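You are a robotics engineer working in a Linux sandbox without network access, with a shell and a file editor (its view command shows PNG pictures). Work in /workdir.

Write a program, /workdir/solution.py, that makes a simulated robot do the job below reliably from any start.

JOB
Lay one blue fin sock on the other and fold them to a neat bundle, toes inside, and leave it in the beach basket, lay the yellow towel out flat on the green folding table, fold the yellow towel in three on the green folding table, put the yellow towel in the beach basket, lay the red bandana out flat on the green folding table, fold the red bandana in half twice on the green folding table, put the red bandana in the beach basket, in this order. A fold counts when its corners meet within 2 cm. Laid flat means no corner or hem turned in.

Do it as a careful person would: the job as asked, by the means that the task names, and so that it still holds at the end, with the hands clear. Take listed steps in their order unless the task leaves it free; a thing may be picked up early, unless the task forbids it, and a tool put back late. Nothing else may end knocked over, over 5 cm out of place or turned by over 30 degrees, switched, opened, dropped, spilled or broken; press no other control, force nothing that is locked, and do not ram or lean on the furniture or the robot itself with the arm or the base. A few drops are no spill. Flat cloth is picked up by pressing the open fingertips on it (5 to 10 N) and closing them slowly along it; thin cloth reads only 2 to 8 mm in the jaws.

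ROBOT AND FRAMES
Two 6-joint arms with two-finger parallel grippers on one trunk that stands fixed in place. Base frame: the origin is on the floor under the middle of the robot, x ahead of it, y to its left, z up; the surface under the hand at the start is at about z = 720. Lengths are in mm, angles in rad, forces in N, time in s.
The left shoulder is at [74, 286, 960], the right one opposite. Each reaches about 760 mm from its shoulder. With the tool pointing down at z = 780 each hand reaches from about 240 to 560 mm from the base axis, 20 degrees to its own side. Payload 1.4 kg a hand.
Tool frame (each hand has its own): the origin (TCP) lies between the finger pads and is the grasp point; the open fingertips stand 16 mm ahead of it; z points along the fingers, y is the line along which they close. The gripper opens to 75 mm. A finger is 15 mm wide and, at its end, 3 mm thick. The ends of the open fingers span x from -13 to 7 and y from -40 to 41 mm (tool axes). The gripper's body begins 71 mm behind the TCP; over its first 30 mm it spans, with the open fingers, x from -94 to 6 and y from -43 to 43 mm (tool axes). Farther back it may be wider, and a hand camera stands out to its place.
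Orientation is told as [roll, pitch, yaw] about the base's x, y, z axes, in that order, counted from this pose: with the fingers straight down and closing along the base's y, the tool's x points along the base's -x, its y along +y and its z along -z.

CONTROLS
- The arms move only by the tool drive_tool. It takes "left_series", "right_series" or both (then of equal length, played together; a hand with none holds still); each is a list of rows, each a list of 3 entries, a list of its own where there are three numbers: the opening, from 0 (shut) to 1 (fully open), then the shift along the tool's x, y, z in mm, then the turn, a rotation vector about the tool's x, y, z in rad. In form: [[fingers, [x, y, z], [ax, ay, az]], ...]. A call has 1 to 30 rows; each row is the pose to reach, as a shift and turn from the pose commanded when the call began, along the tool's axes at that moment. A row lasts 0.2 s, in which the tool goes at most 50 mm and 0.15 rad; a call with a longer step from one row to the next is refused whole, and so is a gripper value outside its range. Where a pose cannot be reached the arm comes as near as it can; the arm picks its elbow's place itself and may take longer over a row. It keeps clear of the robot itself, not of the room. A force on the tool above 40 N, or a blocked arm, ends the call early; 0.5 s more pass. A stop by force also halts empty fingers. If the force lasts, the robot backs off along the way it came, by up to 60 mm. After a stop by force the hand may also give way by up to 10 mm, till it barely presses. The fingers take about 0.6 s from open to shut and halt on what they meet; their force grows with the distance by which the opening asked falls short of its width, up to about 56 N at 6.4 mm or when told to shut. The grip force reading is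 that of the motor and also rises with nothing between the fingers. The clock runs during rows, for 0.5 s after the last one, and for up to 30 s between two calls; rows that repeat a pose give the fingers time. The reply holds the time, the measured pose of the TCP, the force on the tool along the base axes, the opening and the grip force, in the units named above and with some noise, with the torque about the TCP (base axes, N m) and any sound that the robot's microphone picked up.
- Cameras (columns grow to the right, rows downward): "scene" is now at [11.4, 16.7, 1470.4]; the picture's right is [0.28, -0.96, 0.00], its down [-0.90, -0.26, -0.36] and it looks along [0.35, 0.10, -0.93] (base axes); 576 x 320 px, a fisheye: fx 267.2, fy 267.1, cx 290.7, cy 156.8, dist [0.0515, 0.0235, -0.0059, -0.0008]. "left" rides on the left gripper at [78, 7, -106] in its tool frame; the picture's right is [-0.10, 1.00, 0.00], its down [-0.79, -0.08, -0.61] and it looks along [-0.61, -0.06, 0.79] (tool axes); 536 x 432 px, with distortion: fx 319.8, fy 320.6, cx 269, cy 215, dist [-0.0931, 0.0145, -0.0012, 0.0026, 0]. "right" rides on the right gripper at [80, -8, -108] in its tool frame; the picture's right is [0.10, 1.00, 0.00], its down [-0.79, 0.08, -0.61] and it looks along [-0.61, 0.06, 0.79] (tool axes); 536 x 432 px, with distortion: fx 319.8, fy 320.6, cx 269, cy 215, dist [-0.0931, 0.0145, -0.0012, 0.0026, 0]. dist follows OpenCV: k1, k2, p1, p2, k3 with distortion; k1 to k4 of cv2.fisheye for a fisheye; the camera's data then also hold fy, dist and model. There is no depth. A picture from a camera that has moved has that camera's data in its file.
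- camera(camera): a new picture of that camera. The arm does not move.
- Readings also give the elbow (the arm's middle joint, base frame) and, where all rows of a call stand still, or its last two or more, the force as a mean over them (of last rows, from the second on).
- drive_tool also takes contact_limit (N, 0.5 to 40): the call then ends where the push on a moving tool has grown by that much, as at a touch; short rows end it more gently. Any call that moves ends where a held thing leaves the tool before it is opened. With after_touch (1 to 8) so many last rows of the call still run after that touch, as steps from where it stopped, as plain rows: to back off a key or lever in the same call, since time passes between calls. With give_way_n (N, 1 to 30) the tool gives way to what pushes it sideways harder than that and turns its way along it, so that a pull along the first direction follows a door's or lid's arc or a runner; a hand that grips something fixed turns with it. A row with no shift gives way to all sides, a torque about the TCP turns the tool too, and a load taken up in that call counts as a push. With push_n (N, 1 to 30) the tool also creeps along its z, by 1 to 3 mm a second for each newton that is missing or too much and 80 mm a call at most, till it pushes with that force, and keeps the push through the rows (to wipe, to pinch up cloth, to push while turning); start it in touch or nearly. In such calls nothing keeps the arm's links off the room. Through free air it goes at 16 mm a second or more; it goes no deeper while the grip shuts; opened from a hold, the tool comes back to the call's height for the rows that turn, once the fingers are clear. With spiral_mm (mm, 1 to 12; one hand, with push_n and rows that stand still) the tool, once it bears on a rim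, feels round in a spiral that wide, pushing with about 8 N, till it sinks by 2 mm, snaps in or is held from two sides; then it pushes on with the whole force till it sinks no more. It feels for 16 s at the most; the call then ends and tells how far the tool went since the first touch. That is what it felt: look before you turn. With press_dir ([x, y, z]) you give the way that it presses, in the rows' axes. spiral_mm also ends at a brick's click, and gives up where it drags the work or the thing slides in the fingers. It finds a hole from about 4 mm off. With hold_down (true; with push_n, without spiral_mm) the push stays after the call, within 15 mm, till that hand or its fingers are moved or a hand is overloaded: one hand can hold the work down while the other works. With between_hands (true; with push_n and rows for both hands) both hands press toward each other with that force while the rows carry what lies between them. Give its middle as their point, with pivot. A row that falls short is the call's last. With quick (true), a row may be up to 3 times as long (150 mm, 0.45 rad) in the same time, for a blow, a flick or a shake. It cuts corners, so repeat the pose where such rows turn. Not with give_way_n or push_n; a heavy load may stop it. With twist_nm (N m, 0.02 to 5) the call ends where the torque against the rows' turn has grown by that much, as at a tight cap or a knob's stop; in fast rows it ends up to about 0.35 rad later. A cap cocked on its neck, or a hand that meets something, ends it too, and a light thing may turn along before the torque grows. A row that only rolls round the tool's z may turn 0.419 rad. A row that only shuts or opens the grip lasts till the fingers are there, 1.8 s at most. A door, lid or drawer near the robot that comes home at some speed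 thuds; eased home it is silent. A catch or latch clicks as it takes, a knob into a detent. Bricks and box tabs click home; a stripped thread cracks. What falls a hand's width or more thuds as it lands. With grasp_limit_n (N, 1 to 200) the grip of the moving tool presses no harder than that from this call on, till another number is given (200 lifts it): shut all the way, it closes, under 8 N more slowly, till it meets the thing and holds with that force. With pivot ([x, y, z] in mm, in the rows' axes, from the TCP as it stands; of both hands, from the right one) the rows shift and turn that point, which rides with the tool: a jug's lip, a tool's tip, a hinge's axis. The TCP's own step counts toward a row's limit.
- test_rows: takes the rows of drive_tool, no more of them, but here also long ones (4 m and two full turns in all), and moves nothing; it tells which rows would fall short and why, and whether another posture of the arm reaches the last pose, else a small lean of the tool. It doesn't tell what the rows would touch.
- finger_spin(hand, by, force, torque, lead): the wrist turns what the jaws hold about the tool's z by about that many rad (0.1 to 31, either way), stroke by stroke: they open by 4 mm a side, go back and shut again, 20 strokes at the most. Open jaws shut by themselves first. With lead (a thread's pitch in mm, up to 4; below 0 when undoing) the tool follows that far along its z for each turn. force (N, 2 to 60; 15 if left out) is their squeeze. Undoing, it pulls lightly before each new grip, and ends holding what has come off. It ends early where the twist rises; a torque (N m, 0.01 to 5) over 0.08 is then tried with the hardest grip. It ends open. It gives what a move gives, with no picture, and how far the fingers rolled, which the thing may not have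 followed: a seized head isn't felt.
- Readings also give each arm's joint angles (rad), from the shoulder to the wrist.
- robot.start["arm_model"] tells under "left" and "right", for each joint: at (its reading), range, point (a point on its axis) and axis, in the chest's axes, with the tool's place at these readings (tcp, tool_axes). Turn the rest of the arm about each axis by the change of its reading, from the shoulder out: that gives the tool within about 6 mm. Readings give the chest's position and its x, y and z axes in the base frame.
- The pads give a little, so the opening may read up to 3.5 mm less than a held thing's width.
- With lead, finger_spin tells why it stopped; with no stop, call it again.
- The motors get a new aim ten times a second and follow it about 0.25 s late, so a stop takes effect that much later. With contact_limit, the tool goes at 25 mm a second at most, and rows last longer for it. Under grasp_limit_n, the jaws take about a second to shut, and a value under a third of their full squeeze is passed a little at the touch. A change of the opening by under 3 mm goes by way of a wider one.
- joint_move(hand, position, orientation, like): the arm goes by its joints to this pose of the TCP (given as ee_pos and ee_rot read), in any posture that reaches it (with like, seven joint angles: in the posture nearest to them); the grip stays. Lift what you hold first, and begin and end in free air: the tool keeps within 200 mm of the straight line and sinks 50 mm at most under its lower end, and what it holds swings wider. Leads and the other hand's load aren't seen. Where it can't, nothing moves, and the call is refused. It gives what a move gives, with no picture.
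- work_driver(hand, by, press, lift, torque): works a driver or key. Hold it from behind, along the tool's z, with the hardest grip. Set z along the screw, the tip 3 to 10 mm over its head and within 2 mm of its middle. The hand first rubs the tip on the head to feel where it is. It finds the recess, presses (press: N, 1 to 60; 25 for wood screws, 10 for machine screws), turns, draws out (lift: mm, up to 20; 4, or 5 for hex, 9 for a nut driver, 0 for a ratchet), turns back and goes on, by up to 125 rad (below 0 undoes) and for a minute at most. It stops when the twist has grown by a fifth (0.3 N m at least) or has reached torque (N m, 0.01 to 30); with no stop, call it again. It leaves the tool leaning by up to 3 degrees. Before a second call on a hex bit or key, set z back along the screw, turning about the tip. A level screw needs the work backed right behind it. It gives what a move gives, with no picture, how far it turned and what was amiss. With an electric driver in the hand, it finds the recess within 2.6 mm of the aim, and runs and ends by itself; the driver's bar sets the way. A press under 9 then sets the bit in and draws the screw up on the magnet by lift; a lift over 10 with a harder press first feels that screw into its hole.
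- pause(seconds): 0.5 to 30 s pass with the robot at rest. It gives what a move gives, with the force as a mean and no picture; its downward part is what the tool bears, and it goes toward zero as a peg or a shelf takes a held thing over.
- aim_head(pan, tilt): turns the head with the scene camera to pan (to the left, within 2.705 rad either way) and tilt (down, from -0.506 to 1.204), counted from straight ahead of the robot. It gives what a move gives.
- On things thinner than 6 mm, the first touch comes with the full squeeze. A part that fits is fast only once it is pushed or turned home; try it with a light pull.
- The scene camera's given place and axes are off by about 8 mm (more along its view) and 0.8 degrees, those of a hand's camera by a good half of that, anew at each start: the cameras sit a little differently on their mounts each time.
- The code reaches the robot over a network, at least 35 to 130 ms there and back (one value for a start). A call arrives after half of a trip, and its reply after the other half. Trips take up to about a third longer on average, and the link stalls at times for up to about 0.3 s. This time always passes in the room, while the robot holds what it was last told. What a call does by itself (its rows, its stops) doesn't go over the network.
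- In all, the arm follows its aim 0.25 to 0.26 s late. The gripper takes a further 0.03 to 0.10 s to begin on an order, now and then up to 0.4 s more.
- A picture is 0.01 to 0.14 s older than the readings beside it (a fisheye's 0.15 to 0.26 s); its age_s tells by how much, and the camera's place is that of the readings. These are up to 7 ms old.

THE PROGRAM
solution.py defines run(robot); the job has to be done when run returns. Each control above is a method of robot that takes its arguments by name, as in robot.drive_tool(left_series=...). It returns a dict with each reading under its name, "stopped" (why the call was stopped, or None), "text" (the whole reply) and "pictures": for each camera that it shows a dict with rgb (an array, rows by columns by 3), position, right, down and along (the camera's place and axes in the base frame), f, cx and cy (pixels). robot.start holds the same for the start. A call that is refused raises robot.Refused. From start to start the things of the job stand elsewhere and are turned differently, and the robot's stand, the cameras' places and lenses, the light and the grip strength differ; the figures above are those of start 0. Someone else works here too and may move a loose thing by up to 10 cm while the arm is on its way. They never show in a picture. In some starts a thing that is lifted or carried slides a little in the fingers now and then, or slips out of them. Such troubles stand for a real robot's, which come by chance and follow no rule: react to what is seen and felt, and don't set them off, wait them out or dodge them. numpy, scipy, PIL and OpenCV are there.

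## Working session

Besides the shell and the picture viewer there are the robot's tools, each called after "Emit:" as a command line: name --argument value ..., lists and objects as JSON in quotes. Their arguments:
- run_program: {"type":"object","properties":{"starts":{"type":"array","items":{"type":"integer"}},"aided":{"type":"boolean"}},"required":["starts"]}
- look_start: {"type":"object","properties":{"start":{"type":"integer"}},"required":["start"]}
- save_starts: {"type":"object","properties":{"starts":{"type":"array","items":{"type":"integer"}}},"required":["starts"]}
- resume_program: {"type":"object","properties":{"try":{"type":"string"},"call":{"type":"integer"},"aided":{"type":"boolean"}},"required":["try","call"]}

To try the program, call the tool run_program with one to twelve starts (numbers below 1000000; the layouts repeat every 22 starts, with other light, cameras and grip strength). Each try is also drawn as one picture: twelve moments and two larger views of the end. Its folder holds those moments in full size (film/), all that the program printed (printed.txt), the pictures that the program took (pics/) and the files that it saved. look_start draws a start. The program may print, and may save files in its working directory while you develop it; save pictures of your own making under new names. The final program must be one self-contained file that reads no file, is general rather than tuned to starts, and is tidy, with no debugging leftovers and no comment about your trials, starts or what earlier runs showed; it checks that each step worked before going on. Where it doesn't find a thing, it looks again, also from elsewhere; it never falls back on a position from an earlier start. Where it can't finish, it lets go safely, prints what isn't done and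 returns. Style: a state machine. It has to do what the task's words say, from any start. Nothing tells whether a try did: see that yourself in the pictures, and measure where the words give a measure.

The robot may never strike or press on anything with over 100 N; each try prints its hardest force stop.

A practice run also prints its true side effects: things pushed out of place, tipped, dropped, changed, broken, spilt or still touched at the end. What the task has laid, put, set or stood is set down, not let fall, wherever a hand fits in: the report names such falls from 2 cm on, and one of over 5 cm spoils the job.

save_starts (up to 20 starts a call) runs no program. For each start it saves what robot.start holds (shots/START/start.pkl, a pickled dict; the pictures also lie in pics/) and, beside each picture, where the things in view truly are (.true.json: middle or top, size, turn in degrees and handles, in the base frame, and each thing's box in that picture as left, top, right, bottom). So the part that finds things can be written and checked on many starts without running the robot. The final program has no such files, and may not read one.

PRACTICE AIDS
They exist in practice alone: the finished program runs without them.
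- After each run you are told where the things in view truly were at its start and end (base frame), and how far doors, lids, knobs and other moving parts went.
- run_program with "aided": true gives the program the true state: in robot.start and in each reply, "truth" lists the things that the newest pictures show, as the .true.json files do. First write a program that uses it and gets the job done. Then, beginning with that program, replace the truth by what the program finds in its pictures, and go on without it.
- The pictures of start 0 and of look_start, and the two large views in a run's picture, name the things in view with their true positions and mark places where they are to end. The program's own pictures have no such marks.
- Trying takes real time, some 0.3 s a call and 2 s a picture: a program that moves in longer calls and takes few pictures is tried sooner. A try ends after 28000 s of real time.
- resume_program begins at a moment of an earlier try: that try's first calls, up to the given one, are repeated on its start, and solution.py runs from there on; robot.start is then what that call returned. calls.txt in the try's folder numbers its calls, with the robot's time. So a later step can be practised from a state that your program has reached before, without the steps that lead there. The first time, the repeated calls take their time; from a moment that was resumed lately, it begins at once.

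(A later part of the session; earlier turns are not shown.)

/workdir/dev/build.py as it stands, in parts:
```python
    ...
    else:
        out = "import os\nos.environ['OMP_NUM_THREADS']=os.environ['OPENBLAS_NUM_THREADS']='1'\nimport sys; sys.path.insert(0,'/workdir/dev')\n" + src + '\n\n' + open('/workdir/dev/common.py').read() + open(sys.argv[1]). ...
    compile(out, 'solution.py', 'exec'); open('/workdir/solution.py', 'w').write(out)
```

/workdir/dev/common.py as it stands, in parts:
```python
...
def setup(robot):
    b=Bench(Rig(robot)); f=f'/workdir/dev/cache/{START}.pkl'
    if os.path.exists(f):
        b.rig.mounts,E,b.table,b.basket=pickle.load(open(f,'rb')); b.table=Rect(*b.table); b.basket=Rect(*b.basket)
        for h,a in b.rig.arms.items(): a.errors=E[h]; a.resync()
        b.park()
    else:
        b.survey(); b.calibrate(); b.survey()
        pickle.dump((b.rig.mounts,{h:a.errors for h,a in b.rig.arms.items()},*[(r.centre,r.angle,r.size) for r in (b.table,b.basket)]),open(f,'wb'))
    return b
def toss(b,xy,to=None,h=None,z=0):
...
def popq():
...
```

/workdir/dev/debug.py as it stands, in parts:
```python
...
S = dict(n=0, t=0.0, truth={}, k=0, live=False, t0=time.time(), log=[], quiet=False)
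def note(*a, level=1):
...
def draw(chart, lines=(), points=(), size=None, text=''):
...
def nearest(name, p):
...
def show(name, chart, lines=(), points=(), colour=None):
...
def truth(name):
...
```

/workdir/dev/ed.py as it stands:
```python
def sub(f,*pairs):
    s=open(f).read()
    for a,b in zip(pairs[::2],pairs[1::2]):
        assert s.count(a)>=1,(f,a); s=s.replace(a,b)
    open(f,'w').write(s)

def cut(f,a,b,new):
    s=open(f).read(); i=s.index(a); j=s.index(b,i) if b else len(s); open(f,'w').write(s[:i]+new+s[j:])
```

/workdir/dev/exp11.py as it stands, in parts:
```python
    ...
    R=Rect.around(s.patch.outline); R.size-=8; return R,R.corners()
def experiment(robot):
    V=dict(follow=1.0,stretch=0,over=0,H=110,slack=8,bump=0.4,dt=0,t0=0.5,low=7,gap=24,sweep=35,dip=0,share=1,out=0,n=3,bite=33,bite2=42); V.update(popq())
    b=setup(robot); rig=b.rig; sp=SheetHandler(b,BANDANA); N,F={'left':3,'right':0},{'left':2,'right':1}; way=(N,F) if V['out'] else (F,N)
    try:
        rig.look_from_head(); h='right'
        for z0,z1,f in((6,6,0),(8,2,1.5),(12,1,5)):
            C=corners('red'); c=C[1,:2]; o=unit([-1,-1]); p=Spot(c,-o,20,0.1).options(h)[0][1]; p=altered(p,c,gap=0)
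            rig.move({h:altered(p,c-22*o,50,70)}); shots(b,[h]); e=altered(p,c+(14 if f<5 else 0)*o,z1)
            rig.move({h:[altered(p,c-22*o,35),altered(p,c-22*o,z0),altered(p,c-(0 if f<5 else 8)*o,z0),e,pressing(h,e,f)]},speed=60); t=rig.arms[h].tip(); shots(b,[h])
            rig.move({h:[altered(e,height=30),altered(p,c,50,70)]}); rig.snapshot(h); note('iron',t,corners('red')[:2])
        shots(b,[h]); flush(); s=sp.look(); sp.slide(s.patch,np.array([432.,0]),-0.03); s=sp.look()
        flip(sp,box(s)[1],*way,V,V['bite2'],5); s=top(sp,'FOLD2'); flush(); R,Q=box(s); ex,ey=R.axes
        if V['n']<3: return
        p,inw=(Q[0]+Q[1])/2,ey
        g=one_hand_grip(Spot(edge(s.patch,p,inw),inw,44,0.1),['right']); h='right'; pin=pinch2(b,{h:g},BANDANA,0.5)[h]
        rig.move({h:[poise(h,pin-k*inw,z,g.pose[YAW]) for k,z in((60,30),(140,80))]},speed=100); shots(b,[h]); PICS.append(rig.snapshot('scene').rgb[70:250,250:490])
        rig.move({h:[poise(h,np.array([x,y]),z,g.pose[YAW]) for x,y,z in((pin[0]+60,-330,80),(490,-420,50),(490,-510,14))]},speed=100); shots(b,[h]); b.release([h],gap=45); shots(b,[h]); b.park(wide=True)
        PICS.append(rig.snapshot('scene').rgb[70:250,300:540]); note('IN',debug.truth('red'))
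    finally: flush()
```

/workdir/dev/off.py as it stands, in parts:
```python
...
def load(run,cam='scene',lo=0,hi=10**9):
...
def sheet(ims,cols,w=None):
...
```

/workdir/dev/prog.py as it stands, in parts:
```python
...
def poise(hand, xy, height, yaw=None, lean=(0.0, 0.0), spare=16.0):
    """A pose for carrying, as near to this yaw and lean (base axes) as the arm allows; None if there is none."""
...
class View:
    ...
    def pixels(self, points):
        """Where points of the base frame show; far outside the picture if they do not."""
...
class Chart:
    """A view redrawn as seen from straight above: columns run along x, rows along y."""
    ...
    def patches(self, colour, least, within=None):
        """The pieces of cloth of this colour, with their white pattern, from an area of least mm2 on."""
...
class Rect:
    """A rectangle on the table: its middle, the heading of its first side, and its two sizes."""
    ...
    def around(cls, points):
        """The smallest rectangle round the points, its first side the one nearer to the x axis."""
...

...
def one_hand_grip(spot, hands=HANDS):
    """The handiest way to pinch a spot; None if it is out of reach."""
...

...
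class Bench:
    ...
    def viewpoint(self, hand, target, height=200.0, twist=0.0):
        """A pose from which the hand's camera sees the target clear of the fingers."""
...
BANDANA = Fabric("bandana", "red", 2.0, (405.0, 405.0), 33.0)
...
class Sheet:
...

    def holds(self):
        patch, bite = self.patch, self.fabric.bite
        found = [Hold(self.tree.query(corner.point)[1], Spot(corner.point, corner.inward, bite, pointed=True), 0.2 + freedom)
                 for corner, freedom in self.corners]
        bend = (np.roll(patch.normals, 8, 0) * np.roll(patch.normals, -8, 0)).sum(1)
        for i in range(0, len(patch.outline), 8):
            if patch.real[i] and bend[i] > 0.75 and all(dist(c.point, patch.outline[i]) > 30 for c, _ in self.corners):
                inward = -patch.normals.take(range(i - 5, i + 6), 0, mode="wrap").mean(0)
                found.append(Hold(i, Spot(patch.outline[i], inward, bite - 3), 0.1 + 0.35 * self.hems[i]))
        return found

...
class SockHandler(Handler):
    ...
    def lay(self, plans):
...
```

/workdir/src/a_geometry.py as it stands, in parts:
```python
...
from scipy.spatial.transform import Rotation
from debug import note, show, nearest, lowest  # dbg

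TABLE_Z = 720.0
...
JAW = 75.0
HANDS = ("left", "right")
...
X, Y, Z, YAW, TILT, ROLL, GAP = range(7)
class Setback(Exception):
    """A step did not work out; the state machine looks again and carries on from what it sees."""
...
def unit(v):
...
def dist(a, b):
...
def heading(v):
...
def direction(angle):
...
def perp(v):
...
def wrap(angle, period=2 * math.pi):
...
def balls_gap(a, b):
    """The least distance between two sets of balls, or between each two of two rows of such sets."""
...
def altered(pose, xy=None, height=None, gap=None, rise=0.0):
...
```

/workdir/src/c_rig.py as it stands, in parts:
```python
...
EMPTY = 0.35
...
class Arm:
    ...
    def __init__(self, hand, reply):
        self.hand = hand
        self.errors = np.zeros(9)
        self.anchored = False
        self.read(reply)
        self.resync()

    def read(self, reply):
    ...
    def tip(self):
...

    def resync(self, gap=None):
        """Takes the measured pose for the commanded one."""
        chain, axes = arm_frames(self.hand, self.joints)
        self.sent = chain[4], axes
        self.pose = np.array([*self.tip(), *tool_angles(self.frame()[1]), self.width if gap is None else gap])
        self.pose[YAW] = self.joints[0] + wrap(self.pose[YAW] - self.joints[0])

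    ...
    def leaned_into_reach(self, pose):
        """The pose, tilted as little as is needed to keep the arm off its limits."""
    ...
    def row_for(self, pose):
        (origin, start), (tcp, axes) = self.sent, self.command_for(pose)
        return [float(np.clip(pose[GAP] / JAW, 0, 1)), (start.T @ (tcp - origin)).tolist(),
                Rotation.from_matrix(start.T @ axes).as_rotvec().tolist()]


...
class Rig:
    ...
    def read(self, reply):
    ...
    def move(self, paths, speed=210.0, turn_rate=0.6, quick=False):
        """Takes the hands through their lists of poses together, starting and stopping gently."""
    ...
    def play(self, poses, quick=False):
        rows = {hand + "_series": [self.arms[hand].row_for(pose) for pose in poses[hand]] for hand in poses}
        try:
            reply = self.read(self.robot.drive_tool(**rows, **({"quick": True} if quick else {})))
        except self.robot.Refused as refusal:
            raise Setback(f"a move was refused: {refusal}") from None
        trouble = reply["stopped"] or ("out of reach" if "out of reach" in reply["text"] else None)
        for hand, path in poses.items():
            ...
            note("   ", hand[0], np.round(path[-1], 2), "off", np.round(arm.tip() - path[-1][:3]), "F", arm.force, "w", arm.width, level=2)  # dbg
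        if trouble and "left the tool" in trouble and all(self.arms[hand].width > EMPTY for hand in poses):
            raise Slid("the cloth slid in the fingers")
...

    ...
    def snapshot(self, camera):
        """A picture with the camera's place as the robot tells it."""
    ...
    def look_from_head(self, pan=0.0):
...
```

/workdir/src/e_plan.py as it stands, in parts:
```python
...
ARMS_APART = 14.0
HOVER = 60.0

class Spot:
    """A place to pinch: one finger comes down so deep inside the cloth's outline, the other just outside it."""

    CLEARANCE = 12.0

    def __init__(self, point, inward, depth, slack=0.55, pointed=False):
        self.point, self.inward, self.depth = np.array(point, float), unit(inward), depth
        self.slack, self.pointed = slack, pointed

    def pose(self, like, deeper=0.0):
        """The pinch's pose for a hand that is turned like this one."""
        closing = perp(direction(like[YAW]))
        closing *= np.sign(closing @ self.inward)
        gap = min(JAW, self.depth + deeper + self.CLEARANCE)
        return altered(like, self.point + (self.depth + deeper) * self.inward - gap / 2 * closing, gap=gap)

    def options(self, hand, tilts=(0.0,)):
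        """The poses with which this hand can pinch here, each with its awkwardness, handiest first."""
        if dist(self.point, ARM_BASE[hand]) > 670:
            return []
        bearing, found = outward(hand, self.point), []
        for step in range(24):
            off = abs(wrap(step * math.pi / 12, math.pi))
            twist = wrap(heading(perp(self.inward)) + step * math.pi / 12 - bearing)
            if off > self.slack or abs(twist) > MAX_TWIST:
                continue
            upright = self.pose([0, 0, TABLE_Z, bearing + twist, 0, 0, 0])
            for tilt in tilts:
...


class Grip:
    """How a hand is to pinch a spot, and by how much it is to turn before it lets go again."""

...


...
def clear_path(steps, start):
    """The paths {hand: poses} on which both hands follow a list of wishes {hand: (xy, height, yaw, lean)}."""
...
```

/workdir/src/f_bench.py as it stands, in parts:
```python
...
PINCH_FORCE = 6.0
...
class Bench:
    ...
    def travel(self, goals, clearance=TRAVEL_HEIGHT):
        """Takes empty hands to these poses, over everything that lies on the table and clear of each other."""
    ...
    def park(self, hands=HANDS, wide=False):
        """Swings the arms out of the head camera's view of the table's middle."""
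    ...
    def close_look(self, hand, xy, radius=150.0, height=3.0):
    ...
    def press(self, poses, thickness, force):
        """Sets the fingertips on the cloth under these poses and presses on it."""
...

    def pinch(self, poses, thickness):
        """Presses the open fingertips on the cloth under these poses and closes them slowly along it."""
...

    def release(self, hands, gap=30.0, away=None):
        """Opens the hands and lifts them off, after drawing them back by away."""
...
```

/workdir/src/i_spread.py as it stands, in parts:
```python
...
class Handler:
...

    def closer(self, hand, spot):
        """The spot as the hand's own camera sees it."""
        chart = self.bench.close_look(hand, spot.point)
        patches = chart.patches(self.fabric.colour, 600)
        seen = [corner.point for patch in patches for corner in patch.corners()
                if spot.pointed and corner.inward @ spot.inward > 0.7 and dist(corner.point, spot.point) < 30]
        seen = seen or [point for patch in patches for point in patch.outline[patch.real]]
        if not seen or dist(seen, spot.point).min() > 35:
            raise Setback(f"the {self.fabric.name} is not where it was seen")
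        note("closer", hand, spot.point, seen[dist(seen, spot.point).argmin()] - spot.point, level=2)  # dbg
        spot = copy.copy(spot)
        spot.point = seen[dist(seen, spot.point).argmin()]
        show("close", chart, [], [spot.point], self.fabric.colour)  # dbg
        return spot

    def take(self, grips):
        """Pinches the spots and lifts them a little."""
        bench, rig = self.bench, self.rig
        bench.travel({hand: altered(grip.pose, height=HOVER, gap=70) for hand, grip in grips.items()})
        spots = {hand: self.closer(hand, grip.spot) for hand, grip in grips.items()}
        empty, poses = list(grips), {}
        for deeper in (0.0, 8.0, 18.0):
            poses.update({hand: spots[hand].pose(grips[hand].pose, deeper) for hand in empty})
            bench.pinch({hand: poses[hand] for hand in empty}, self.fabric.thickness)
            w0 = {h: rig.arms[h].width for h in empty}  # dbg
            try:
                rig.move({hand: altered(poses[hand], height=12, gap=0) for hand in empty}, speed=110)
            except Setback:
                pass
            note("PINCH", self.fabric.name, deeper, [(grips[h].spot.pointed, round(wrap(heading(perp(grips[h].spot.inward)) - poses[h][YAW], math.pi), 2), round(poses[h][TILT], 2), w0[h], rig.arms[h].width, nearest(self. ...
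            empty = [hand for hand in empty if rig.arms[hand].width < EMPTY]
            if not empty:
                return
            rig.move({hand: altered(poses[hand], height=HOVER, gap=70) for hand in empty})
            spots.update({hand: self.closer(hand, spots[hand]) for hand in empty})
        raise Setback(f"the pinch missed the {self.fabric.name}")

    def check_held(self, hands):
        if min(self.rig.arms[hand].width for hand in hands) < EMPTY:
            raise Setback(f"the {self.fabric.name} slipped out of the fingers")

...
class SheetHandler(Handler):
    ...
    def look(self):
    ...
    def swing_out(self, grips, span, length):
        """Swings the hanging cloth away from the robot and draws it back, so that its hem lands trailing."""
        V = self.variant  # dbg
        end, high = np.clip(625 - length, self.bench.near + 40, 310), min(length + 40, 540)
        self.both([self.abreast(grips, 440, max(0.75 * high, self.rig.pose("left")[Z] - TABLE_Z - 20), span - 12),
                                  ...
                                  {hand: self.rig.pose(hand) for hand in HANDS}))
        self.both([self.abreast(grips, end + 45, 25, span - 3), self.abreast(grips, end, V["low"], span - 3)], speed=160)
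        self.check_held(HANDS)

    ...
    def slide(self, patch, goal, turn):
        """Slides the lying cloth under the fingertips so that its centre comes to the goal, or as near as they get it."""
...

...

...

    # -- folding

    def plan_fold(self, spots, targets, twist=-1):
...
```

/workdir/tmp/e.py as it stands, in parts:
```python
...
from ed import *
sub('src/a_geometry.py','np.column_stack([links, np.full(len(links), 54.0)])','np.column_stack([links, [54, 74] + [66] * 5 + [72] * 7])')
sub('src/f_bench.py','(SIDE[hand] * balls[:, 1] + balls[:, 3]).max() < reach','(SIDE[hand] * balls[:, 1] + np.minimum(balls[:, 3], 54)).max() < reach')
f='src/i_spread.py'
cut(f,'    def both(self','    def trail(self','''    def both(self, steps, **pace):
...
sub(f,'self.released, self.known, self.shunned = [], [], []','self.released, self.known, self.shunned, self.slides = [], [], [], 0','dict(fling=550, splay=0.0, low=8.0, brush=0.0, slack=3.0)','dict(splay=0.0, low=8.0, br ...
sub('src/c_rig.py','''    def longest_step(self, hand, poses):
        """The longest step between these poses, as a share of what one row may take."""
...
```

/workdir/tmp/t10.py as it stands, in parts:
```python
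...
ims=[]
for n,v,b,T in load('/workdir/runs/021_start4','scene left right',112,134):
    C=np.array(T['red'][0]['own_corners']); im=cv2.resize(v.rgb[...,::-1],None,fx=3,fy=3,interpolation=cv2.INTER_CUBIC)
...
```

```bash
cd /workdir && python3 - <<'E'
import sys; sys.path.insert(0,'dev')
from ed import *
sub('src/a_geometry.py','from debug import note, show, nearest, lowest  # dbg','from debug import note, show, nearest, lowest, V, shots  # dbg')
open('dev/debug.py','a').write('''V={}
PICS=[]
def shots(rig,hs=('left','right')):
    if V.get('shots'):
        for h in hs: PICS.append(rig.snapshot(h).rgb[20:330,60:480])
''')
sub('src/c_rig.py','''        self.anchored = False
        self.read(reply)''','''        self.anchored = False
        self.shut = 0.0
        self.read(reply)''','float(np.clip(pose[GAP] / JAW, 0, 1))','float(np.clip(pose[GAP], self.shut, JAW) / JAW)')
cut('src/e_plan.py','class Spot:','    def options(','''class Spot:
    """A place to pinch: one finger comes down so deep inside the cloth's outline, the other just outside it."""

    CLEARANCE = 12.0

    def __init__(self, point, inward, depth, slack=0.55, pointed=False):
        self.point, self.inward, self.depth = np.array(point, float), unit(inward), depth
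        self.slack, self.pointed = slack, pointed

    def sighted(self, patches):
        """Where this spot lies on outlines seen anew; None if it is not there."""
        seen = [corner.point for patch in patches for corner in patch.corners()
                if self.pointed and corner.inward @ self.inward > 0.7 and dist(corner.point, self.point) < 30]
        seen = seen or [point for patch in patches for point in patch.outline[patch.real] if dist(point, self.point) < 35]
        return min(seen, key=lambda point: dist(point, self.point), default=None)

    def closing(self, pose):
        """The way from the outer to the inner finger of a hand in this pose."""
        across = perp(direction(pose[YAW]))
        return across * np.sign(across @ self.inward)

    def pose(self, like, deeper=0.0):
        """The pinch's pose for a hand that is turned like this one."""
        gap = min(JAW, self.depth + deeper + self.CLEARANCE)
        return altered(like, self.point + (self.depth + deeper) * self.inward - gap / 2 * self.closing(like), gap=gap)

''')
sub('src/e_plan.py','''class Grip:
    """How a hand''','''class HemCorner(Spot):
    """The place where two straight sides of a flat cloth meet, whatever the shape of its very tip."""

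    def __init__(self, point, sides, depth):
        super().__init__(point, sides[0] + sides[1], depth, slack=0.3)
        self.sides = sides

    def sighted(self, patches):
        ring = np.vstack([np.zeros((0, 2))] + [patch.outline[patch.real] for patch in patches]) - self.point
        point = self.point
        for along, inward in (self.sides, self.sides[::-1]):
            beside = ring[(abs(ring @ along - 60) < 35) & (abs(ring @ inward) < 30)]
            if len(beside) < 6:
                return None
            point = point + np.median(beside @ inward) * inward
        return point


class Grip:
    """How a hand''')
cut('src/f_bench.py','    def pinch(self','    def release(','''    def pinch(self, poses, thickness, shifts):
        """Presses the open fingertips on the cloth under these poses and closes them slowly along it."""
        rig = self.rig
        self.press(poses, thickness, V.get("force", PINCH_FORCE))
        note("pinch", {h: (rig.arms[h].tip().round(), rig.arms[h].force, round(rig.pose(h)[Z] - TABLE_Z)) for h in poses}, level=2)  # dbg
        try:
            rig.play({hand: [altered(rig.pose(hand), rig.pose(hand)[:2] + (1 - share) * shifts[hand], gap=share * pose[GAP])
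                             for share in (0.72, 0.45, 0.2, 0.0)] for hand, pose in poses.items()})
        except Setback:
            rig.play({hand: [altered(rig.pose(hand), gap=0.0)] for hand in poses})
        note("  width", {h: rig.arms[h].width for h in poses}, level=2)  # dbg

''')
cut('src/i_spread.py','    def closer(self','    def check_held','''    def closer(self, hand, spot):
        """The spot as the hand's own camera sees it."""
        chart = self.bench.close_look(hand, spot.point)
        point = spot.sighted(chart.patches(self.fabric.colour, 600))
        if point is None:
            raise Setback(f"the {self.fabric.name} is not where it was seen")
        note("closer", hand, spot.point, point - spot.point, level=2)  # dbg
        spot = copy.copy(spot)
        spot.point = point
        show("close", chart, [], [spot.point], self.fabric.colour)  # dbg
        return spot

    def take(self, grips, steady=0.0):
        """Pinches the spots and lifts them a little; tells how the fingers then stand from where the spots lay.

        With steady, the inner finger keeps still, so that the rest of the cloth stays in place.
        """
        bench, rig = self.bench, self.rig
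        bench.travel({hand: altered(grip.pose, height=HOVER, gap=70) for hand, grip in grips.items()})
        spots = {hand: self.closer(hand, grip.spot) for hand, grip in grips.items()}
        empty = list(grips)
        for deeper in (0.0, 8.0, 18.0):
            poses = {hand: spots[hand].pose(grips[hand].pose, deeper) for hand in empty}
            shifts = {hand: steady * pose[GAP] / 2 * spots[hand].closing(pose) for hand, pose in poses.items()}
            bench.pinch(poses, self.fabric.thickness, shifts)
            w0 = {h: rig.arms[h].width for h in empty}  # dbg
            lifted = {hand: altered(pose, pose[:2] + shifts[hand], height=14, gap=0) for hand, pose in poses.items()}
            try:
                rig.move(lifted, speed=110)
            except Setback:
                rig.move(lifted, speed=110)
            note("PINCH", self.fabric.name, deeper, [(poses[h][:2].round(), round(wrap(heading(perp(grips[h].spot.inward)) - poses[h][YAW], math.pi), 2), round(poses[h][TILT], 2), w0[h], rig.arms[h].width, nearest(self.fabric.colour, rig.arms[h].tip())) for h in empty])  # dbg
            empty = [hand for hand in empty if not rig.arms[hand].holds()]
            if not empty:
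                return {hand: rig.pose(hand)[:2] - spots[hand].point for hand in grips}
            rig.move({hand: altered(poses[hand], height=HOVER, gap=70) for hand in empty})
            spots.update({hand: self.closer(hand, spots[hand]) for hand in empty})
        raise Setback(f"the pinch missed the {self.fabric.name}")

''')
sub('src/i_spread.py','if min(self.rig.arms[hand].width for hand in hands) < EMPTY:','if not all(self.rig.arms[hand].holds() for hand in hands):')
sub('src/c_rig.py','self.arms[hand].width > EMPTY for','self.arms[hand].holds() for','''    def resync(self''','''    def holds(self):
        return self.pose[GAP] < 1 and self.width > self.shut + EMPTY

    def resync(self''')
cut('src/i_spread.py','\n    # -- folding',None,'')
open('src/k_fold.py','w').write('''# ---------------------------------------------------------------- folding towel and bandana

# The way of a hand through a fold: share of the stroke, of the arc's height, of the hand's turn and of its extra tilt.
FLIP = ((0.04, 0.17, 0.0, 0.3), (0.14, 0.57, 0.05, 0.8), (0.3, 1.0, 0.3, 1.0), (0.45, 1.0, 0.55, 1.0),
        (0.6, 1.0, 0.8, 1.0), (0.8, 0.62, 1.0, 0.7), (0.93, 0.2, 1.0, 0.3), (1.0, 0.0, 1.0, 0.0))


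class Folder(SheetHandler):
    """Folds the towel or the bandana and puts it away."""

    def quad(self, patch, depth):
        """The corners of a flat or folded cloth: near right, far right, far left, near left."""
        box = Rect.around(patch.outline).corners()
        corners = [HemCorner(box[i], unit([box[i - 1] - box[i], box[i - 3] - box[i]]), depth) for i in range(4)]
        for corner in corners:
            point = corner.sighted([patch])
            corner.point = (corner.point if point is None else point) + 4 * corner.inward
        return corners

    def flip_path(self, grips, starts, offsets, targets, level):
        """The path on which the hands, standing at these offsets from their corners, turn them over onto the targets."""
        steps = [{} for _ in FLIP]
        for hand, grip in grips.items():
            start, (point, along, way) = starts[hand], targets[hand]
            back = max(grip.spot.sides, key=lambda side: side @ way)
            across = max(grip.spot.sides, key=lambda side: side @ along)
            end = point + (offsets[hand] @ across - V["stretch"]) * along - (offsets[hand] @ back - V["over"]) * way
            turn = wrap(heading(way) + heading(back) - 2 * heading(grip.spot.closing(start)))
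            arc = min(V["H"], 0.45 * dist(end, start[:2]))
            for wishes, (gone, up, swung, nod) in zip(steps, FLIP):
                yaw = start[YAW] + swung * turn
                wishes[hand] = (start[:2] + gone * (end - start[:2]) + V["slack"] * math.sin(math.pi * swung) * along,
                                level + V["low"] + up * arc, yaw, (start[TILT] + V["bump"] * nod) * direction(yaw))
        return clear_path(steps, starts)

    def plan_flip(self, corners, targets, level):
        """Grips on two corners, each hand leaning toward the other, from which they can be turned over."""
        sides = [[Grip(hand, corners[hand], pose, cost - 0.5 * abs(pose[TILT]) + abs(pose[TILT] - V["t0"]))
                  for cost, pose in corners[hand].options(hand, (V["t0"], 0.25))
                  if direction(pose[YAW]) @ targets[hand][1] > 0] for hand in HANDS]
        for pair in sorted(itertools.product(*sides), key=lambda pair: pair[0].cost + pair[1].cost)[:8]:
            grips = dict(zip(HANDS, pair))
            try:
                self.flip_path(grips, {hand: grip.pose for hand, grip in grips.items()},
                               {hand: grip.spot.depth * grip.spot.inward for hand, grip in grips.items()}, targets, level)
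            except Setback:
                continue
            if balls_gap(pair[0].balls, pair[1].balls).min() > ARMS_APART:
                return grips
        raise Setback(f"the {self.fabric.name} lies awkwardly for folding")

    def flip(self, corners, targets, level):
        """Turns two corners over; a target is the corner's place, the way along its hem and the way of the fold."""
        rig = self.rig
        grips = self.plan_flip(corners, targets, level)
        offsets = self.take(grips, steady=1.0)
        rig.move(self.flip_path(grips, {hand: rig.pose(hand) for hand in HANDS}, offsets, targets, level), 130, 0.8)
        note("arrived", [(rig.arms[h].width, (rig.arms[h].tip() - rig.pose(h)[:3]).round(), rig.pose(h)[3:6]) for h in HANDS])  # dbg
        self.check_held(HANDS)
        shots(rig)  # dbg
        self.smooth_out({hand: unit(way - along) for hand, (_, along, way) in targets.items()})
        shots(rig)  # dbg

    def smooth_out(self, ways, gap=24.0):
        """Lets go with the inner fingers keeping still, and strokes the pinched cloth outward these ways."""
        paths = {}
        for hand, way in ways.items():
            arm = self.rig.arms[hand]
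            poses = [arm.leaned_into_reach(altered(arm.pose, arm.pose[:2] + (gap / 2 + out) * way, gap=gap)) for out in (0, V["sweep"])]
            paths[hand] = [altered(pose, rise=gap / 2 * abs(math.sin(pose[ROLL]))) for pose in poses]
        self.rig.move({hand: path[0] for hand, path in paths.items()}, speed=60)
        self.rig.move({hand: path[1] for hand, path in paths.items()}, speed=70)
        self.rig.move({hand: [altered(path[1], rise=25), altered(path[1], rise=45, gap=JAW)] for hand, path in paths.items()}, speed=130)

    def fold(self, patch, outward_fold, share, layers):
        """Turns the near or the far side over by this share of the cloth's length."""
        quad = self.quad(patch, self.fabric.bite + V["more"] * (layers - 1))
        held, other = ({"left": quad[i], "right": quad[3 - i]} for i in ((3, 2) if outward_fold else (2, 3)))
        targets = {}
        for hand in HANDS:
            stroke = other[hand].point - held[hand].point
            along, back = sorted(other[hand].sides, key=lambda side: abs(side @ stroke))
            targets[hand] = held[hand].point + share * stroke, along, -back
        self.flip(held, targets, layers * self.fabric.thickness)
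''')
open('dev/common.py','a').write('''from debug import PICS
V.update(stretch=0,over=0,H=103,slack=8,bump=0.4,t0=0.5,low=7,sweep=35,more=9,shots=1)
def top(sp,tag):
    s=sp.look(); t=debug.truth(sp.fabric.colour)[0]; C=np.array(t['own_corners']); note(tag,C,t['lies_open'],t['top_z'],Rect.around(s.patch.outline).size)
    ch=Chart(sp.rig.look_from_head(),s.patch.centre-[200,270],s.patch.centre+[200,270],1.0); PICS.append(debug.draw(ch,[],[None,None,C])[...,::-1]); return s
def flush():
    o=[cv2.resize(p,(315,232),interpolation=cv2.INTER_AREA) for p in PICS]; PICS.clear()
    while len(o)%5: o.append(o[0]*0)
    if o: cv2.imwrite('row%03d.png'%debug.S['n'],np.vstack([np.hstack(o[i:i+5]) for i in range(0,len(o),5)])[...,::-1])
def squeeze(rig,s):
    for a in rig.arms.values(): a.shut=s
''')
open('dev/exp12.py','w').write('''def experiment(robot):
    V.update(shut=0,prep=0,n=1,out=0); V.update(popq())
    b=setup(robot); rig=b.rig; sp=Folder(b,BANDANA)
    try:
        if V['prep']:
            toss(b,np.array([503.,-431]),np.array([250.,-560]),z=35); toss(b,np.array([503.,-440]),np.array([700.,-440]),z=8); b.park(); note('PREP')
        squeeze(rig,V['shut'])
        s=sp.look(); sp.fold(s.patch,V['out'],1.0,1); s=top(sp,'FOLD1')
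        if V['n']<2: return
        sp.slide(s.patch,np.array([440.,0]),math.pi/2+0.1); s=sp.look(); note('SLID')
        sp.fold(s.patch,V['out'],1.0,2); s=top(sp,'FOLD2')
    finally: flush()
''')
open('dev/show.py','w').write('''"""show.py n: the rows of the last n runs"""
import sys,cv2,numpy as np,glob,os
rows=[]
for R in sorted(glob.glob('/workdir/runs/[0-9]*_start*'))[-int(sys.argv[1]):]:
    v=open(R+'/variant.txt').read() if os.path.exists(R+'/variant.txt') else ''
    print(os.path.basename(R),v,flush=True); os.system('/workdir/dev/lg %s/log.txt | grep -v anchor'%R)
    for f in sorted(glob.glob(R+'/row*.png')):
        r=cv2.imread(f); cv2.putText(r,os.path.basename(R)[:3]+' '+v,(3,12),0,0.45,(255,255,255),1,cv2.LINE_AA); rows.append(r)
k=float(sys.argv[2]) if len(sys.argv)>2 else 0.8
if rows: cv2.imwrite('/workdir/tmp/a.png',cv2.resize(np.vstack(rows),None,fx=k,fy=k,interpolation=cv2.INTER_AREA))
''')
E
sed -i 's/        V = self.variant  # dbg\n//' src/i_spread.py; python3 - <<'E'
import sys; sys.path.insert(0,'/workdir/dev')
from ed import *
sub('/workdir/src/i_spread.py','        V = self.variant  # dbg\n','','V["low"]','8.0')
E
printf 'prep=1,shut=1.5,n=2\n' > dev/queue.txt; python3 dev/build.py dev/exp12.py
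```

```text
(no output)
```

Emit:
resume_program --try "021_start4" --call 112 --aided true

```text
start 4: the program ran to its end; ended at 275 s after 37 calls; force stops 0; side effects: bandana is still touched; picture: runs/034_start4/film.png
truly, at the start (base frame, mm): beach basket top [562.0, -427.0, 724.0], turned -94.0 degrees; blue fin sock middle [380.0, 26.0, 723.0], its own corners (two of the hem, then the upper outer ends) [[229.0, 134.0, 726.0], [343.0, -50.0, 722.0], [566.0, -33.0, 723.0], [556.0, 42.0, 726.0]], the middle of its top edge [359.0, 47.0, 722.0], 100% lying open; blue fin sock middle [375.0, -151.0, 723.0], its own corners (two of the hem, then the upper outer ends) [[254.0, -9.0, 726.0], [320.0, -215.0, 722.0], [541.0, -253.0, 723.0], [549.0, -178.0, 726.0]], the middle of its top edge [359.0, -125.0, 722.0], 100% lying open; yellow towel middle [327.0, 296.0, 741.0], its own corners [[275.0, 336.0, 723.0], [360.0, 420.0, 724.0], [409.0, 360.0, 731.0], [205.0, 237.0, 723.0]], 26% lying open; green folding table top [500.0, -40.0, 720.0], turned -90.0 degrees; red bandana middle [604.0, 299.0, 749.0], its own corners [[623.0, 312.0, 721.0], [528.0, 172.0, 731.0], [669.0, 329.0, 733.0], [685.0, 436.0, 721.0]], 15% lying open
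truly, at the end (base frame, mm): blue fin sock middle [716.0, -429.0, 746.0], its own corners (two of the hem, then the upper outer ends) [[760.0, -400.0, 741.0], [696.0, -472.0, 725.0], [719.0, -440.0, 738.0], [727.0, -450.0, 735.0]], the middle of its top edge [709.0, -433.0, 775.0], 32% lying open; blue fin sock middle [256.0, -555.0, 735.0], its own corners (two of the hem, then the upper outer ends) [[265.0, -566.0, 744.0], [192.0, -518.0, 721.0], [296.0, -562.0, 722.0], [285.0, -588.0, 722.0]], the middle of its top edge [249.0, -555.0, 748.0], 46% lying open; yellow towel middle [332.0, 473.0, 746.0], its own corners [[328.0, 457.0, 722.0], [332.0, 566.0, 721.0], [338.0, 540.0, 759.0], [275.0, 392.0, 723.0]], 21% lying open; green folding table top [500.0, -40.0, 720.0], turned -90.0 degrees; red bandana middle [394.0, 10.0, 734.0], its own corners [[251.0, 206.0, 721.0], [418.0, 166.0, 836.0], [430.0, -172.0, 724.0], [247.0, -194.0, 722.0]], 59% lying open; beach basket middle [562.0, -427.0, 740.0], turned -94.0 degrees
truly, parts that move: middle sliding door slides from 0 (shut) to 950 (open) mm: 950 at the start, 950 to 950 on the way, 950 at the end; jaw of the third green peg turns from 0 (shut) to 17 (open) degrees: -0 at the start, -0 to -0 on the way, -0 at the end; jaw of the second pink peg turns from 0 (shut) to 17 (open) degrees: -0 at the start, -0 to -0 on the way, -0 at the end; inner sliding door slides from 0 (shut) to 1900 (open) mm: 1900 at the start, 1900 to 1900 on the way, 1900 at the end
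```

```bash
cd /workdir; python3 dev/show.py 1 1
```

```text
034_start4 prep=1,shut=1.5,n=2
[14 241s] PREP
[24 254s] PINCH bandana 0.00 [[640 203] -0.26 0.5 1.8 1.8 #1:5 [639 -203] 0.26 0.5 1.9 1.9 #2:5]
[30 262s] PINCH bandana 8.00 [[640 196] -0.26 0.5 1.6 1.5 #1:4]
[36 270s] PINCH bandana 18.00 [[640 196] -0.26 0.5 2.6 2.6 #1:5]
[37 275s] STOPPED stopped in row 18 right hand: the held thing left the tool; the commanded pose is now the measured one
[37 275s] r hand in HANDS} offsets targets level 130 0.8 | | File "solution.py" line 626 in move | self.play{hand: [poses[hand][i] for i in part] for hand in poses} quick | | File "solution.py" line 665 in play | raise Setbackf"a move fell short: {trouble}" | 
[37 275s] real 175.16
```

View /workdir/tmp/a.png

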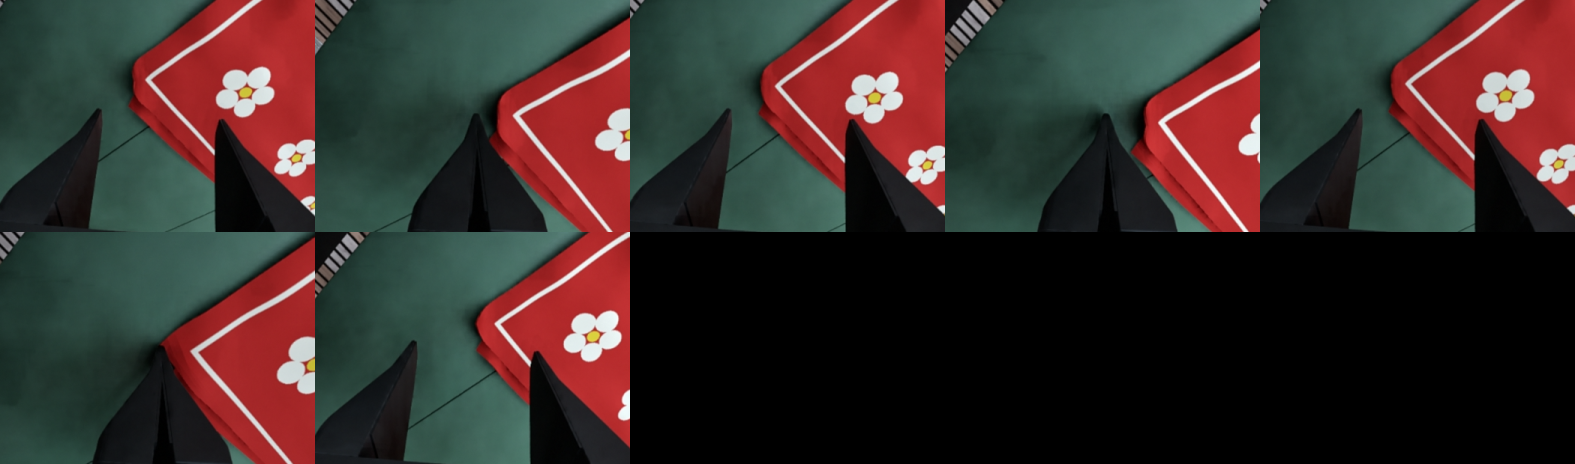

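```bash
cd /workdir && sed -n '124,128p' runs/034_start4/calls.txt | cut -c1-120; printf 'shut=0.5,n=2\n' > dev/queue.txt; rm tmp/a.png
```

```text
124 237.2 s drive_tool
125 238.6 s drive_tool
126 241.3 s drive_tool
127 242.5 s aim_head
128 243.6 s pause
```

Emit:
resume_program --try "034_start4" --call 126 --aided true

```text
start 4: the program ran to its end; ended at 321 s after 55 calls; force stops 0; side effects: none; picture: runs/035_start4/film.png
truly, at the start (base frame, mm): beach basket top [562.0, -427.0, 724.0], turned -94.0 degrees; blue fin sock middle [380.0, 26.0, 723.0], its own corners (two of the hem, then the upper outer ends) [[229.0, 134.0, 726.0], [343.0, -50.0, 722.0], [566.0, -33.0, 723.0], [556.0, 42.0, 726.0]], the middle of its top edge [359.0, 47.0, 722.0], 100% lying open; blue fin sock middle [375.0, -151.0, 723.0], its own corners (two of the hem, then the upper outer ends) [[254.0, -9.0, 726.0], [320.0, -215.0, 722.0], [541.0, -253.0, 723.0], [549.0, -178.0, 726.0]], the middle of its top edge [359.0, -125.0, 722.0], 100% lying open; yellow towel middle [327.0, 296.0, 741.0], its own corners [[275.0, 336.0, 723.0], [360.0, 420.0, 724.0], [409.0, 360.0, 731.0], [205.0, 237.0, 723.0]], 26% lying open; green folding table top [500.0, -40.0, 720.0], turned -90.0 degrees; red bandana middle [604.0, 299.0, 749.0], its own corners [[623.0, 312.0, 721.0], [528.0, 172.0, 731.0], [669.0, 329.0, 733.0], [685.0, 436.0, 721.0]], 15% lying open
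truly, at the end (base frame, mm): beach basket top [562.0, -427.0, 724.0], turned -94.0 degrees; blue fin sock middle [716.0, -429.0, 746.0], its own corners (two of the hem, then the upper outer ends) [[760.0, -400.0, 741.0], [696.0, -472.0, 725.0], [719.0, -440.0, 738.0], [727.0, -450.0, 735.0]], the middle of its top edge [709.0, -433.0, 775.0], 32% lying open; blue fin sock middle [256.0, -555.0, 735.0], its own corners (two of the hem, then the upper outer ends) [[265.0, -566.0, 744.0], [192.0, -518.0, 721.0], [296.0, -562.0, 722.0], [285.0, -588.0, 722.0]], the middle of its top edge [249.0, -555.0, 748.0], 46% lying open; yellow towel middle [332.0, 473.0, 746.0], its own corners [[328.0, 457.0, 722.0], [332.0, 566.0, 721.0], [338.0, 540.0, 759.0], [275.0, 392.0, 723.0]], 21% lying open; green folding table top [500.0, -40.0, 720.0], turned -90.0 degrees; red bandana middle [330.0, 2.0, 725.0], its own corners [[231.0, -96.0, 721.0], [228.0, -77.0, 734.0], [234.0, -97.0, 729.0], [246.0, -83.0, 737.0]], 27% lying open; beach basket middle [562.0, -427.0, 740.0], turned -94.0 degrees
truly, parts that move: middle sliding door slides from 0 (shut) to 950 (open) mm: 950 at the start, 950 to 950 on the way, 950 at the end; jaw of the third green peg turns from 0 (shut) to 17 (open) degrees: -0 at the start, -0 to -0 on the way, -0 at the end; jaw of the second pink peg turns from 0 (shut) to 17 (open) degrees: -0 at the start, -0 to -0 on the way, -0 at the end; inner sliding door slides from 0 (shut) to 1900 (open) mm: 1900 at the start, 1900 to 1900 on the way, 1900 at the end
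```

```bash
cd /workdir; python3 dev/show.py 1 1
```

```text
035_start4 shut=0.5,n=2
[13 256s] PINCH bandana 0.00 [[644 201] -0.26 0.5 2.2 2.2 #1:3 [639 -203] 0.26 0.5 2.2 2.2 #2:4]
[15 265s] arrived [2.2 [2 -1 1] [-2.15 0.44 -0.23] 1.9 [2 2 2] [2.19 0.46 0.2 ]]
[25 275s] FOLD1 [[238 199 721] [257 201 735] [239 -195 731] [233 -204 722]] 0.52 738.00 [220.96 431.01]
[27 276s] slide [339.46 1.36] [440 0] 1.67 1.00 1.00 [[398 144 292 44] [282 -142 588 -43]]
[35 292s] SLID
[42 302s] PINCH bandana 0.00 [[631 102] -0.26 0.55 6.7 2.0 #2:151 [638 -89] 0.26 0.6 2.0 1.9 #3:6]
[43 310s] arrived [2.0 [5 -8 6] [-2.5  0.53 0.23] 1.9 [3 5 2] [2.49 0.56 -0.33]]
[53 320s] FOLD2 [[231 -96 721] [228 -77 734] [234 -97 729] [246 -83 737]] 0.27 756.00 [219.43 219.47]
[55 321s] real 306.85
```

View /workdir/tmp/a.png

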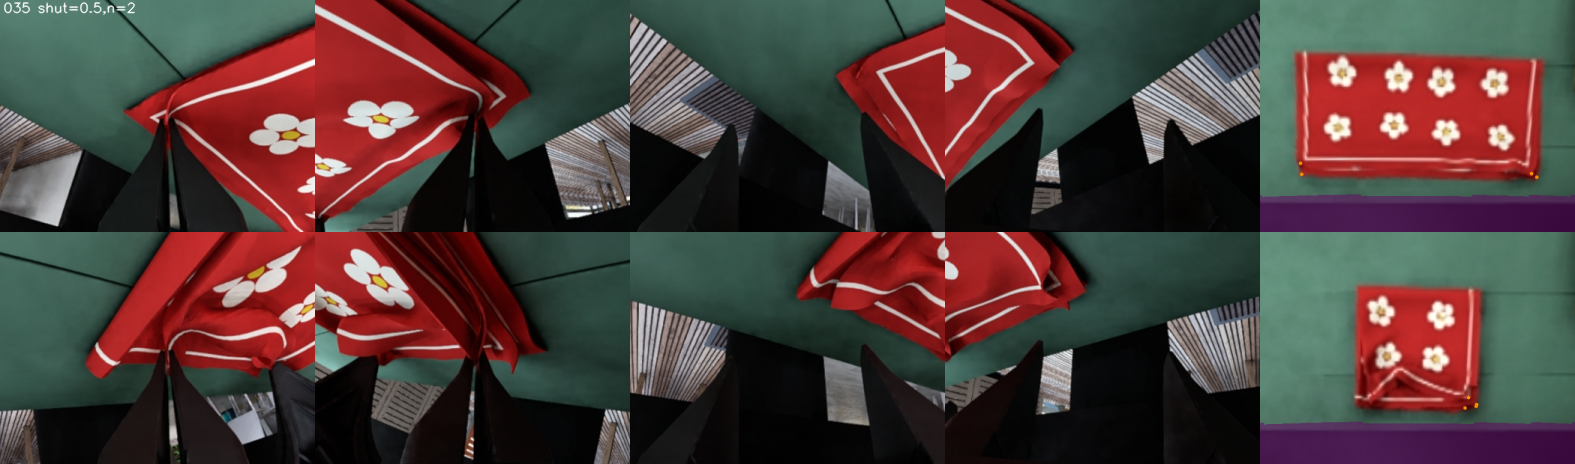

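```bash
cd /workdir && ls runs/035_start4/pics/*.png | tail -32 | xargs -n1 basename | tr '\n' ' '; python3 - <<'E'
import sys; sys.path.insert(0,'dev')
from off import *
o=[]
for n,v,b,T in load('runs/035_start4','left right'):
    C=np.array(T['red'][0]['own_corners'])
    for k in (1,2):
        u,w=v.pixels(C[k]); d=dist(C[k],v.origin)
        if 50<u<486 and 50<w<380 and d<260:
            im=cv2.resize(v.rgb[int(w)-50:int(w)+50,int(u)-50:int(u)+50,::-1],(300,300),interpolation=cv2.INTER_CUBIC); im=(255*(im/255.)**0.6).astype('u1'); cv2.circle(im,(150,150),2,(0,255,255),-1); cv2.putText(im,f'{n} #{k} z{C[k][2]:.0f}',(3,14),0,.5,(255,255,255),1); o.append(im)
sheet(o[:10],5)
E
```

```text
163_scene.png 165_left.png 166_right.png 174_left.png 175_right.png 179_left.png 180_right.png 184_scene.png 186_scene.png 195_scene.png 197_left.png 198_right.png 205_left.png 206_right.png 210_left.png 211_right.png 214_scene.png 216_scene.png 
```

View /workdir/tmp/a.png

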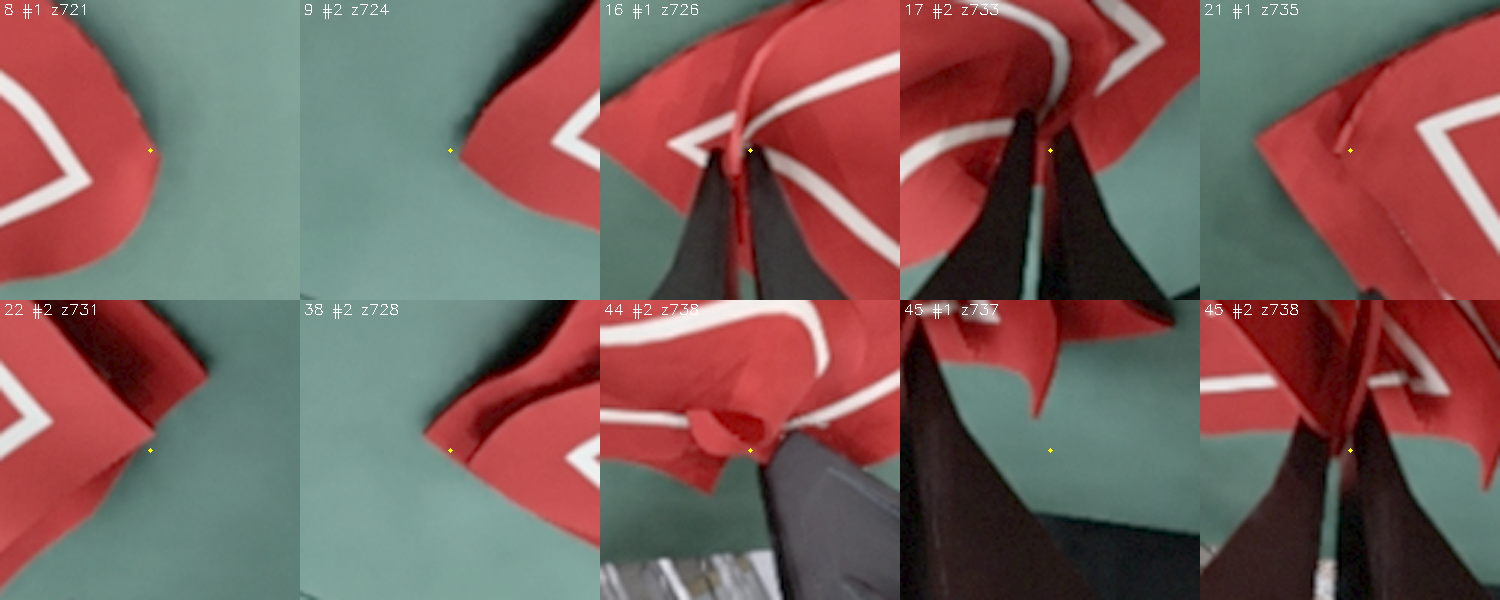

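```bash
cd /workdir && cat > dev/exp13.py <<'E'
def experiment(robot):
    V.update(shut=0,steps='sfd',out=0,turn=-1.67,rimz=54,bite=42,steady=0.5); V.update(popq())
    b=setup(robot); rig=b.rig; sp=Folder(b,BANDANA)
    try:
        squeeze(rig,V['shut']); s=sp.look()
        if 's' in V['steps']: sp.slide(s.patch,np.array([440.,0]),V['turn']); s=sp.look(); note('SLID')
        if 'f' in V['steps']: sp.fold(s.patch,V['out'],1.0,2); s=top(sp,'FOLD2')
        if 'd' in V['steps']:
            h='right'; c=sp.quad(s.patch,V['bite'])[1]; g=one_hand_grip(c,[h]); sp.take({h:g},V['steady']); p=rig.pose(h); note(p)
            def go(marks): rig.move({h:[poise(h,np.array([x,y],float),z,p[YAW]+math.radians(t)) for x,y,z,t in marks]},speed=90)
            def see(): shots(rig,[h]); PICS.append(rig.snapshot('scene').rgb[40:220,270:510])
            go([(450,-130,14,-10),(475,-190,20,-30),(480,-245,V['rimz'],-45),(480,-310,V['rimz'],-45),(480,-400,35,-45)]); see()
            go([(490,-480,20,-35),(520,-520,18,-10),(580,-540,14,10)]); sp.smooth_out({h:unit([1,-1])}) if 0 else b.release([h],gap=22); shots(rig,[h]); b.park(wide=True)
            PICS.append(rig.snapshot('scene').rgb[60:180,370:530]); t=debug.truth('red')[0]; note('IN',t['own_corners'],t['lies_open'],t['top_z']); b.travel({h:b.viewpoint(h,np.array([500.,-430]),250)}); shots(rig,[h])
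    finally: flush()
E
printf 'stretch=8,slack=0,over=6,more=14\n' > dev/queue.txt; python3 dev/build.py dev/exp13.py
```

```text
(no output)
```

Emit:
resume_program --try "035_start4" --call 151 --aided true

```text
start 4: the program ran to its end; ended at 349 s after 51 calls; force stops 0; side effects: none; picture: runs/036_start4/film.png
truly, at the start (base frame, mm): beach basket top [562.0, -427.0, 724.0], turned -94.0 degrees; blue fin sock middle [380.0, 26.0, 723.0], its own corners (two of the hem, then the upper outer ends) [[229.0, 134.0, 726.0], [343.0, -50.0, 722.0], [566.0, -33.0, 723.0], [556.0, 42.0, 726.0]], the middle of its top edge [359.0, 47.0, 722.0], 100% lying open; blue fin sock middle [375.0, -151.0, 723.0], its own corners (two of the hem, then the upper outer ends) [[254.0, -9.0, 726.0], [320.0, -215.0, 722.0], [541.0, -253.0, 723.0], [549.0, -178.0, 726.0]], the middle of its top edge [359.0, -125.0, 722.0], 100% lying open; yellow towel middle [327.0, 296.0, 741.0], its own corners [[275.0, 336.0, 723.0], [360.0, 420.0, 724.0], [409.0, 360.0, 731.0], [205.0, 237.0, 723.0]], 26% lying open; green folding table top [500.0, -40.0, 720.0], turned -90.0 degrees; red bandana middle [604.0, 299.0, 749.0], its own corners [[623.0, 312.0, 721.0], [528.0, 172.0, 731.0], [669.0, 329.0, 733.0], [685.0, 436.0, 721.0]], 15% lying open
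truly, at the end (base frame, mm): beach basket top [616.0, -544.0, 724.0], turned -92.0 degrees; blue fin sock middle [778.0, -588.0, 746.0], its own corners (two of the hem, then the upper outer ends) [[811.0, -558.0, 741.0], [757.0, -636.0, 725.0], [781.0, -599.0, 737.0], [787.0, -611.0, 736.0]], the middle of its top edge [771.0, -593.0, 775.0], 31% lying open; blue fin sock middle [256.0, -555.0, 735.0], its own corners (two of the hem, then the upper outer ends) [[265.0, -566.0, 744.0], [192.0, -518.0, 721.0], [296.0, -562.0, 722.0], [285.0, -588.0, 722.0]], the middle of its top edge [249.0, -555.0, 748.0], 46% lying open; yellow towel middle [332.0, 473.0, 746.0], its own corners [[328.0, 457.0, 722.0], [332.0, 566.0, 721.0], [338.0, 540.0, 759.0], [275.0, 392.0, 723.0]], 21% lying open; green folding table top [500.0, -40.0, 720.0], turned -90.0 degrees; red bandana middle [505.0, -306.0, 729.0], its own corners [[558.0, -240.0, 742.0], [417.0, -204.0, 724.0], [435.0, -184.0, 728.0], [431.0, -179.0, 722.0]], 25% lying open; beach basket middle [616.0, -544.0, 740.0], turned -92.0 degrees
truly, parts that move: middle sliding door slides from 0 (shut) to 950 (open) mm: 950 at the start, 950 to 950 on the way, 950 at the end
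```

```bash
cd /workdir; python3 dev/show.py 1 1
```

```text
036_start4 stretch=8,slack=0,over=6,more=14
[6 280s] slide [339.53 1.32] [440 0] -1.67 1.00 1.00 [[286 142 585 40] [389 -142 293 -35]]
[14 295s] SLID
[21 306s] PINCH bandana 0.00 [[635 84] -0.26 0.6 1.5 1.5 #1:23 [635 -104] 0.26 0.55 2.2 2.2 #1:135]
[22 314s] arrived [1.4 [1 -1 -0] [-2.48 0.56 0.31] 2.2 [4 6 1] [2.58 0.55 -0 ]]
[32 324s] FOLD2 [[381 72 742] [234 81 723] [249 101 727] [244 105 722]] 0.26 751.00 [223.88 219.34]
[40 333s] PINCH bandana 0.00 [[425 -100] 0.0 0.0 6.6 3.0 #0:155]
[40 333s] [416.32 -89.97 734 0.72 0 -0 0 ]
[49 347s] IN [[558.0 -240.0 742.0] [417.0 -204.0 724.0] [435.0 -184.0 728.0] [431.0 -179.0 722.0]] 0.25 785.00
[51 349s] real 225.20
```

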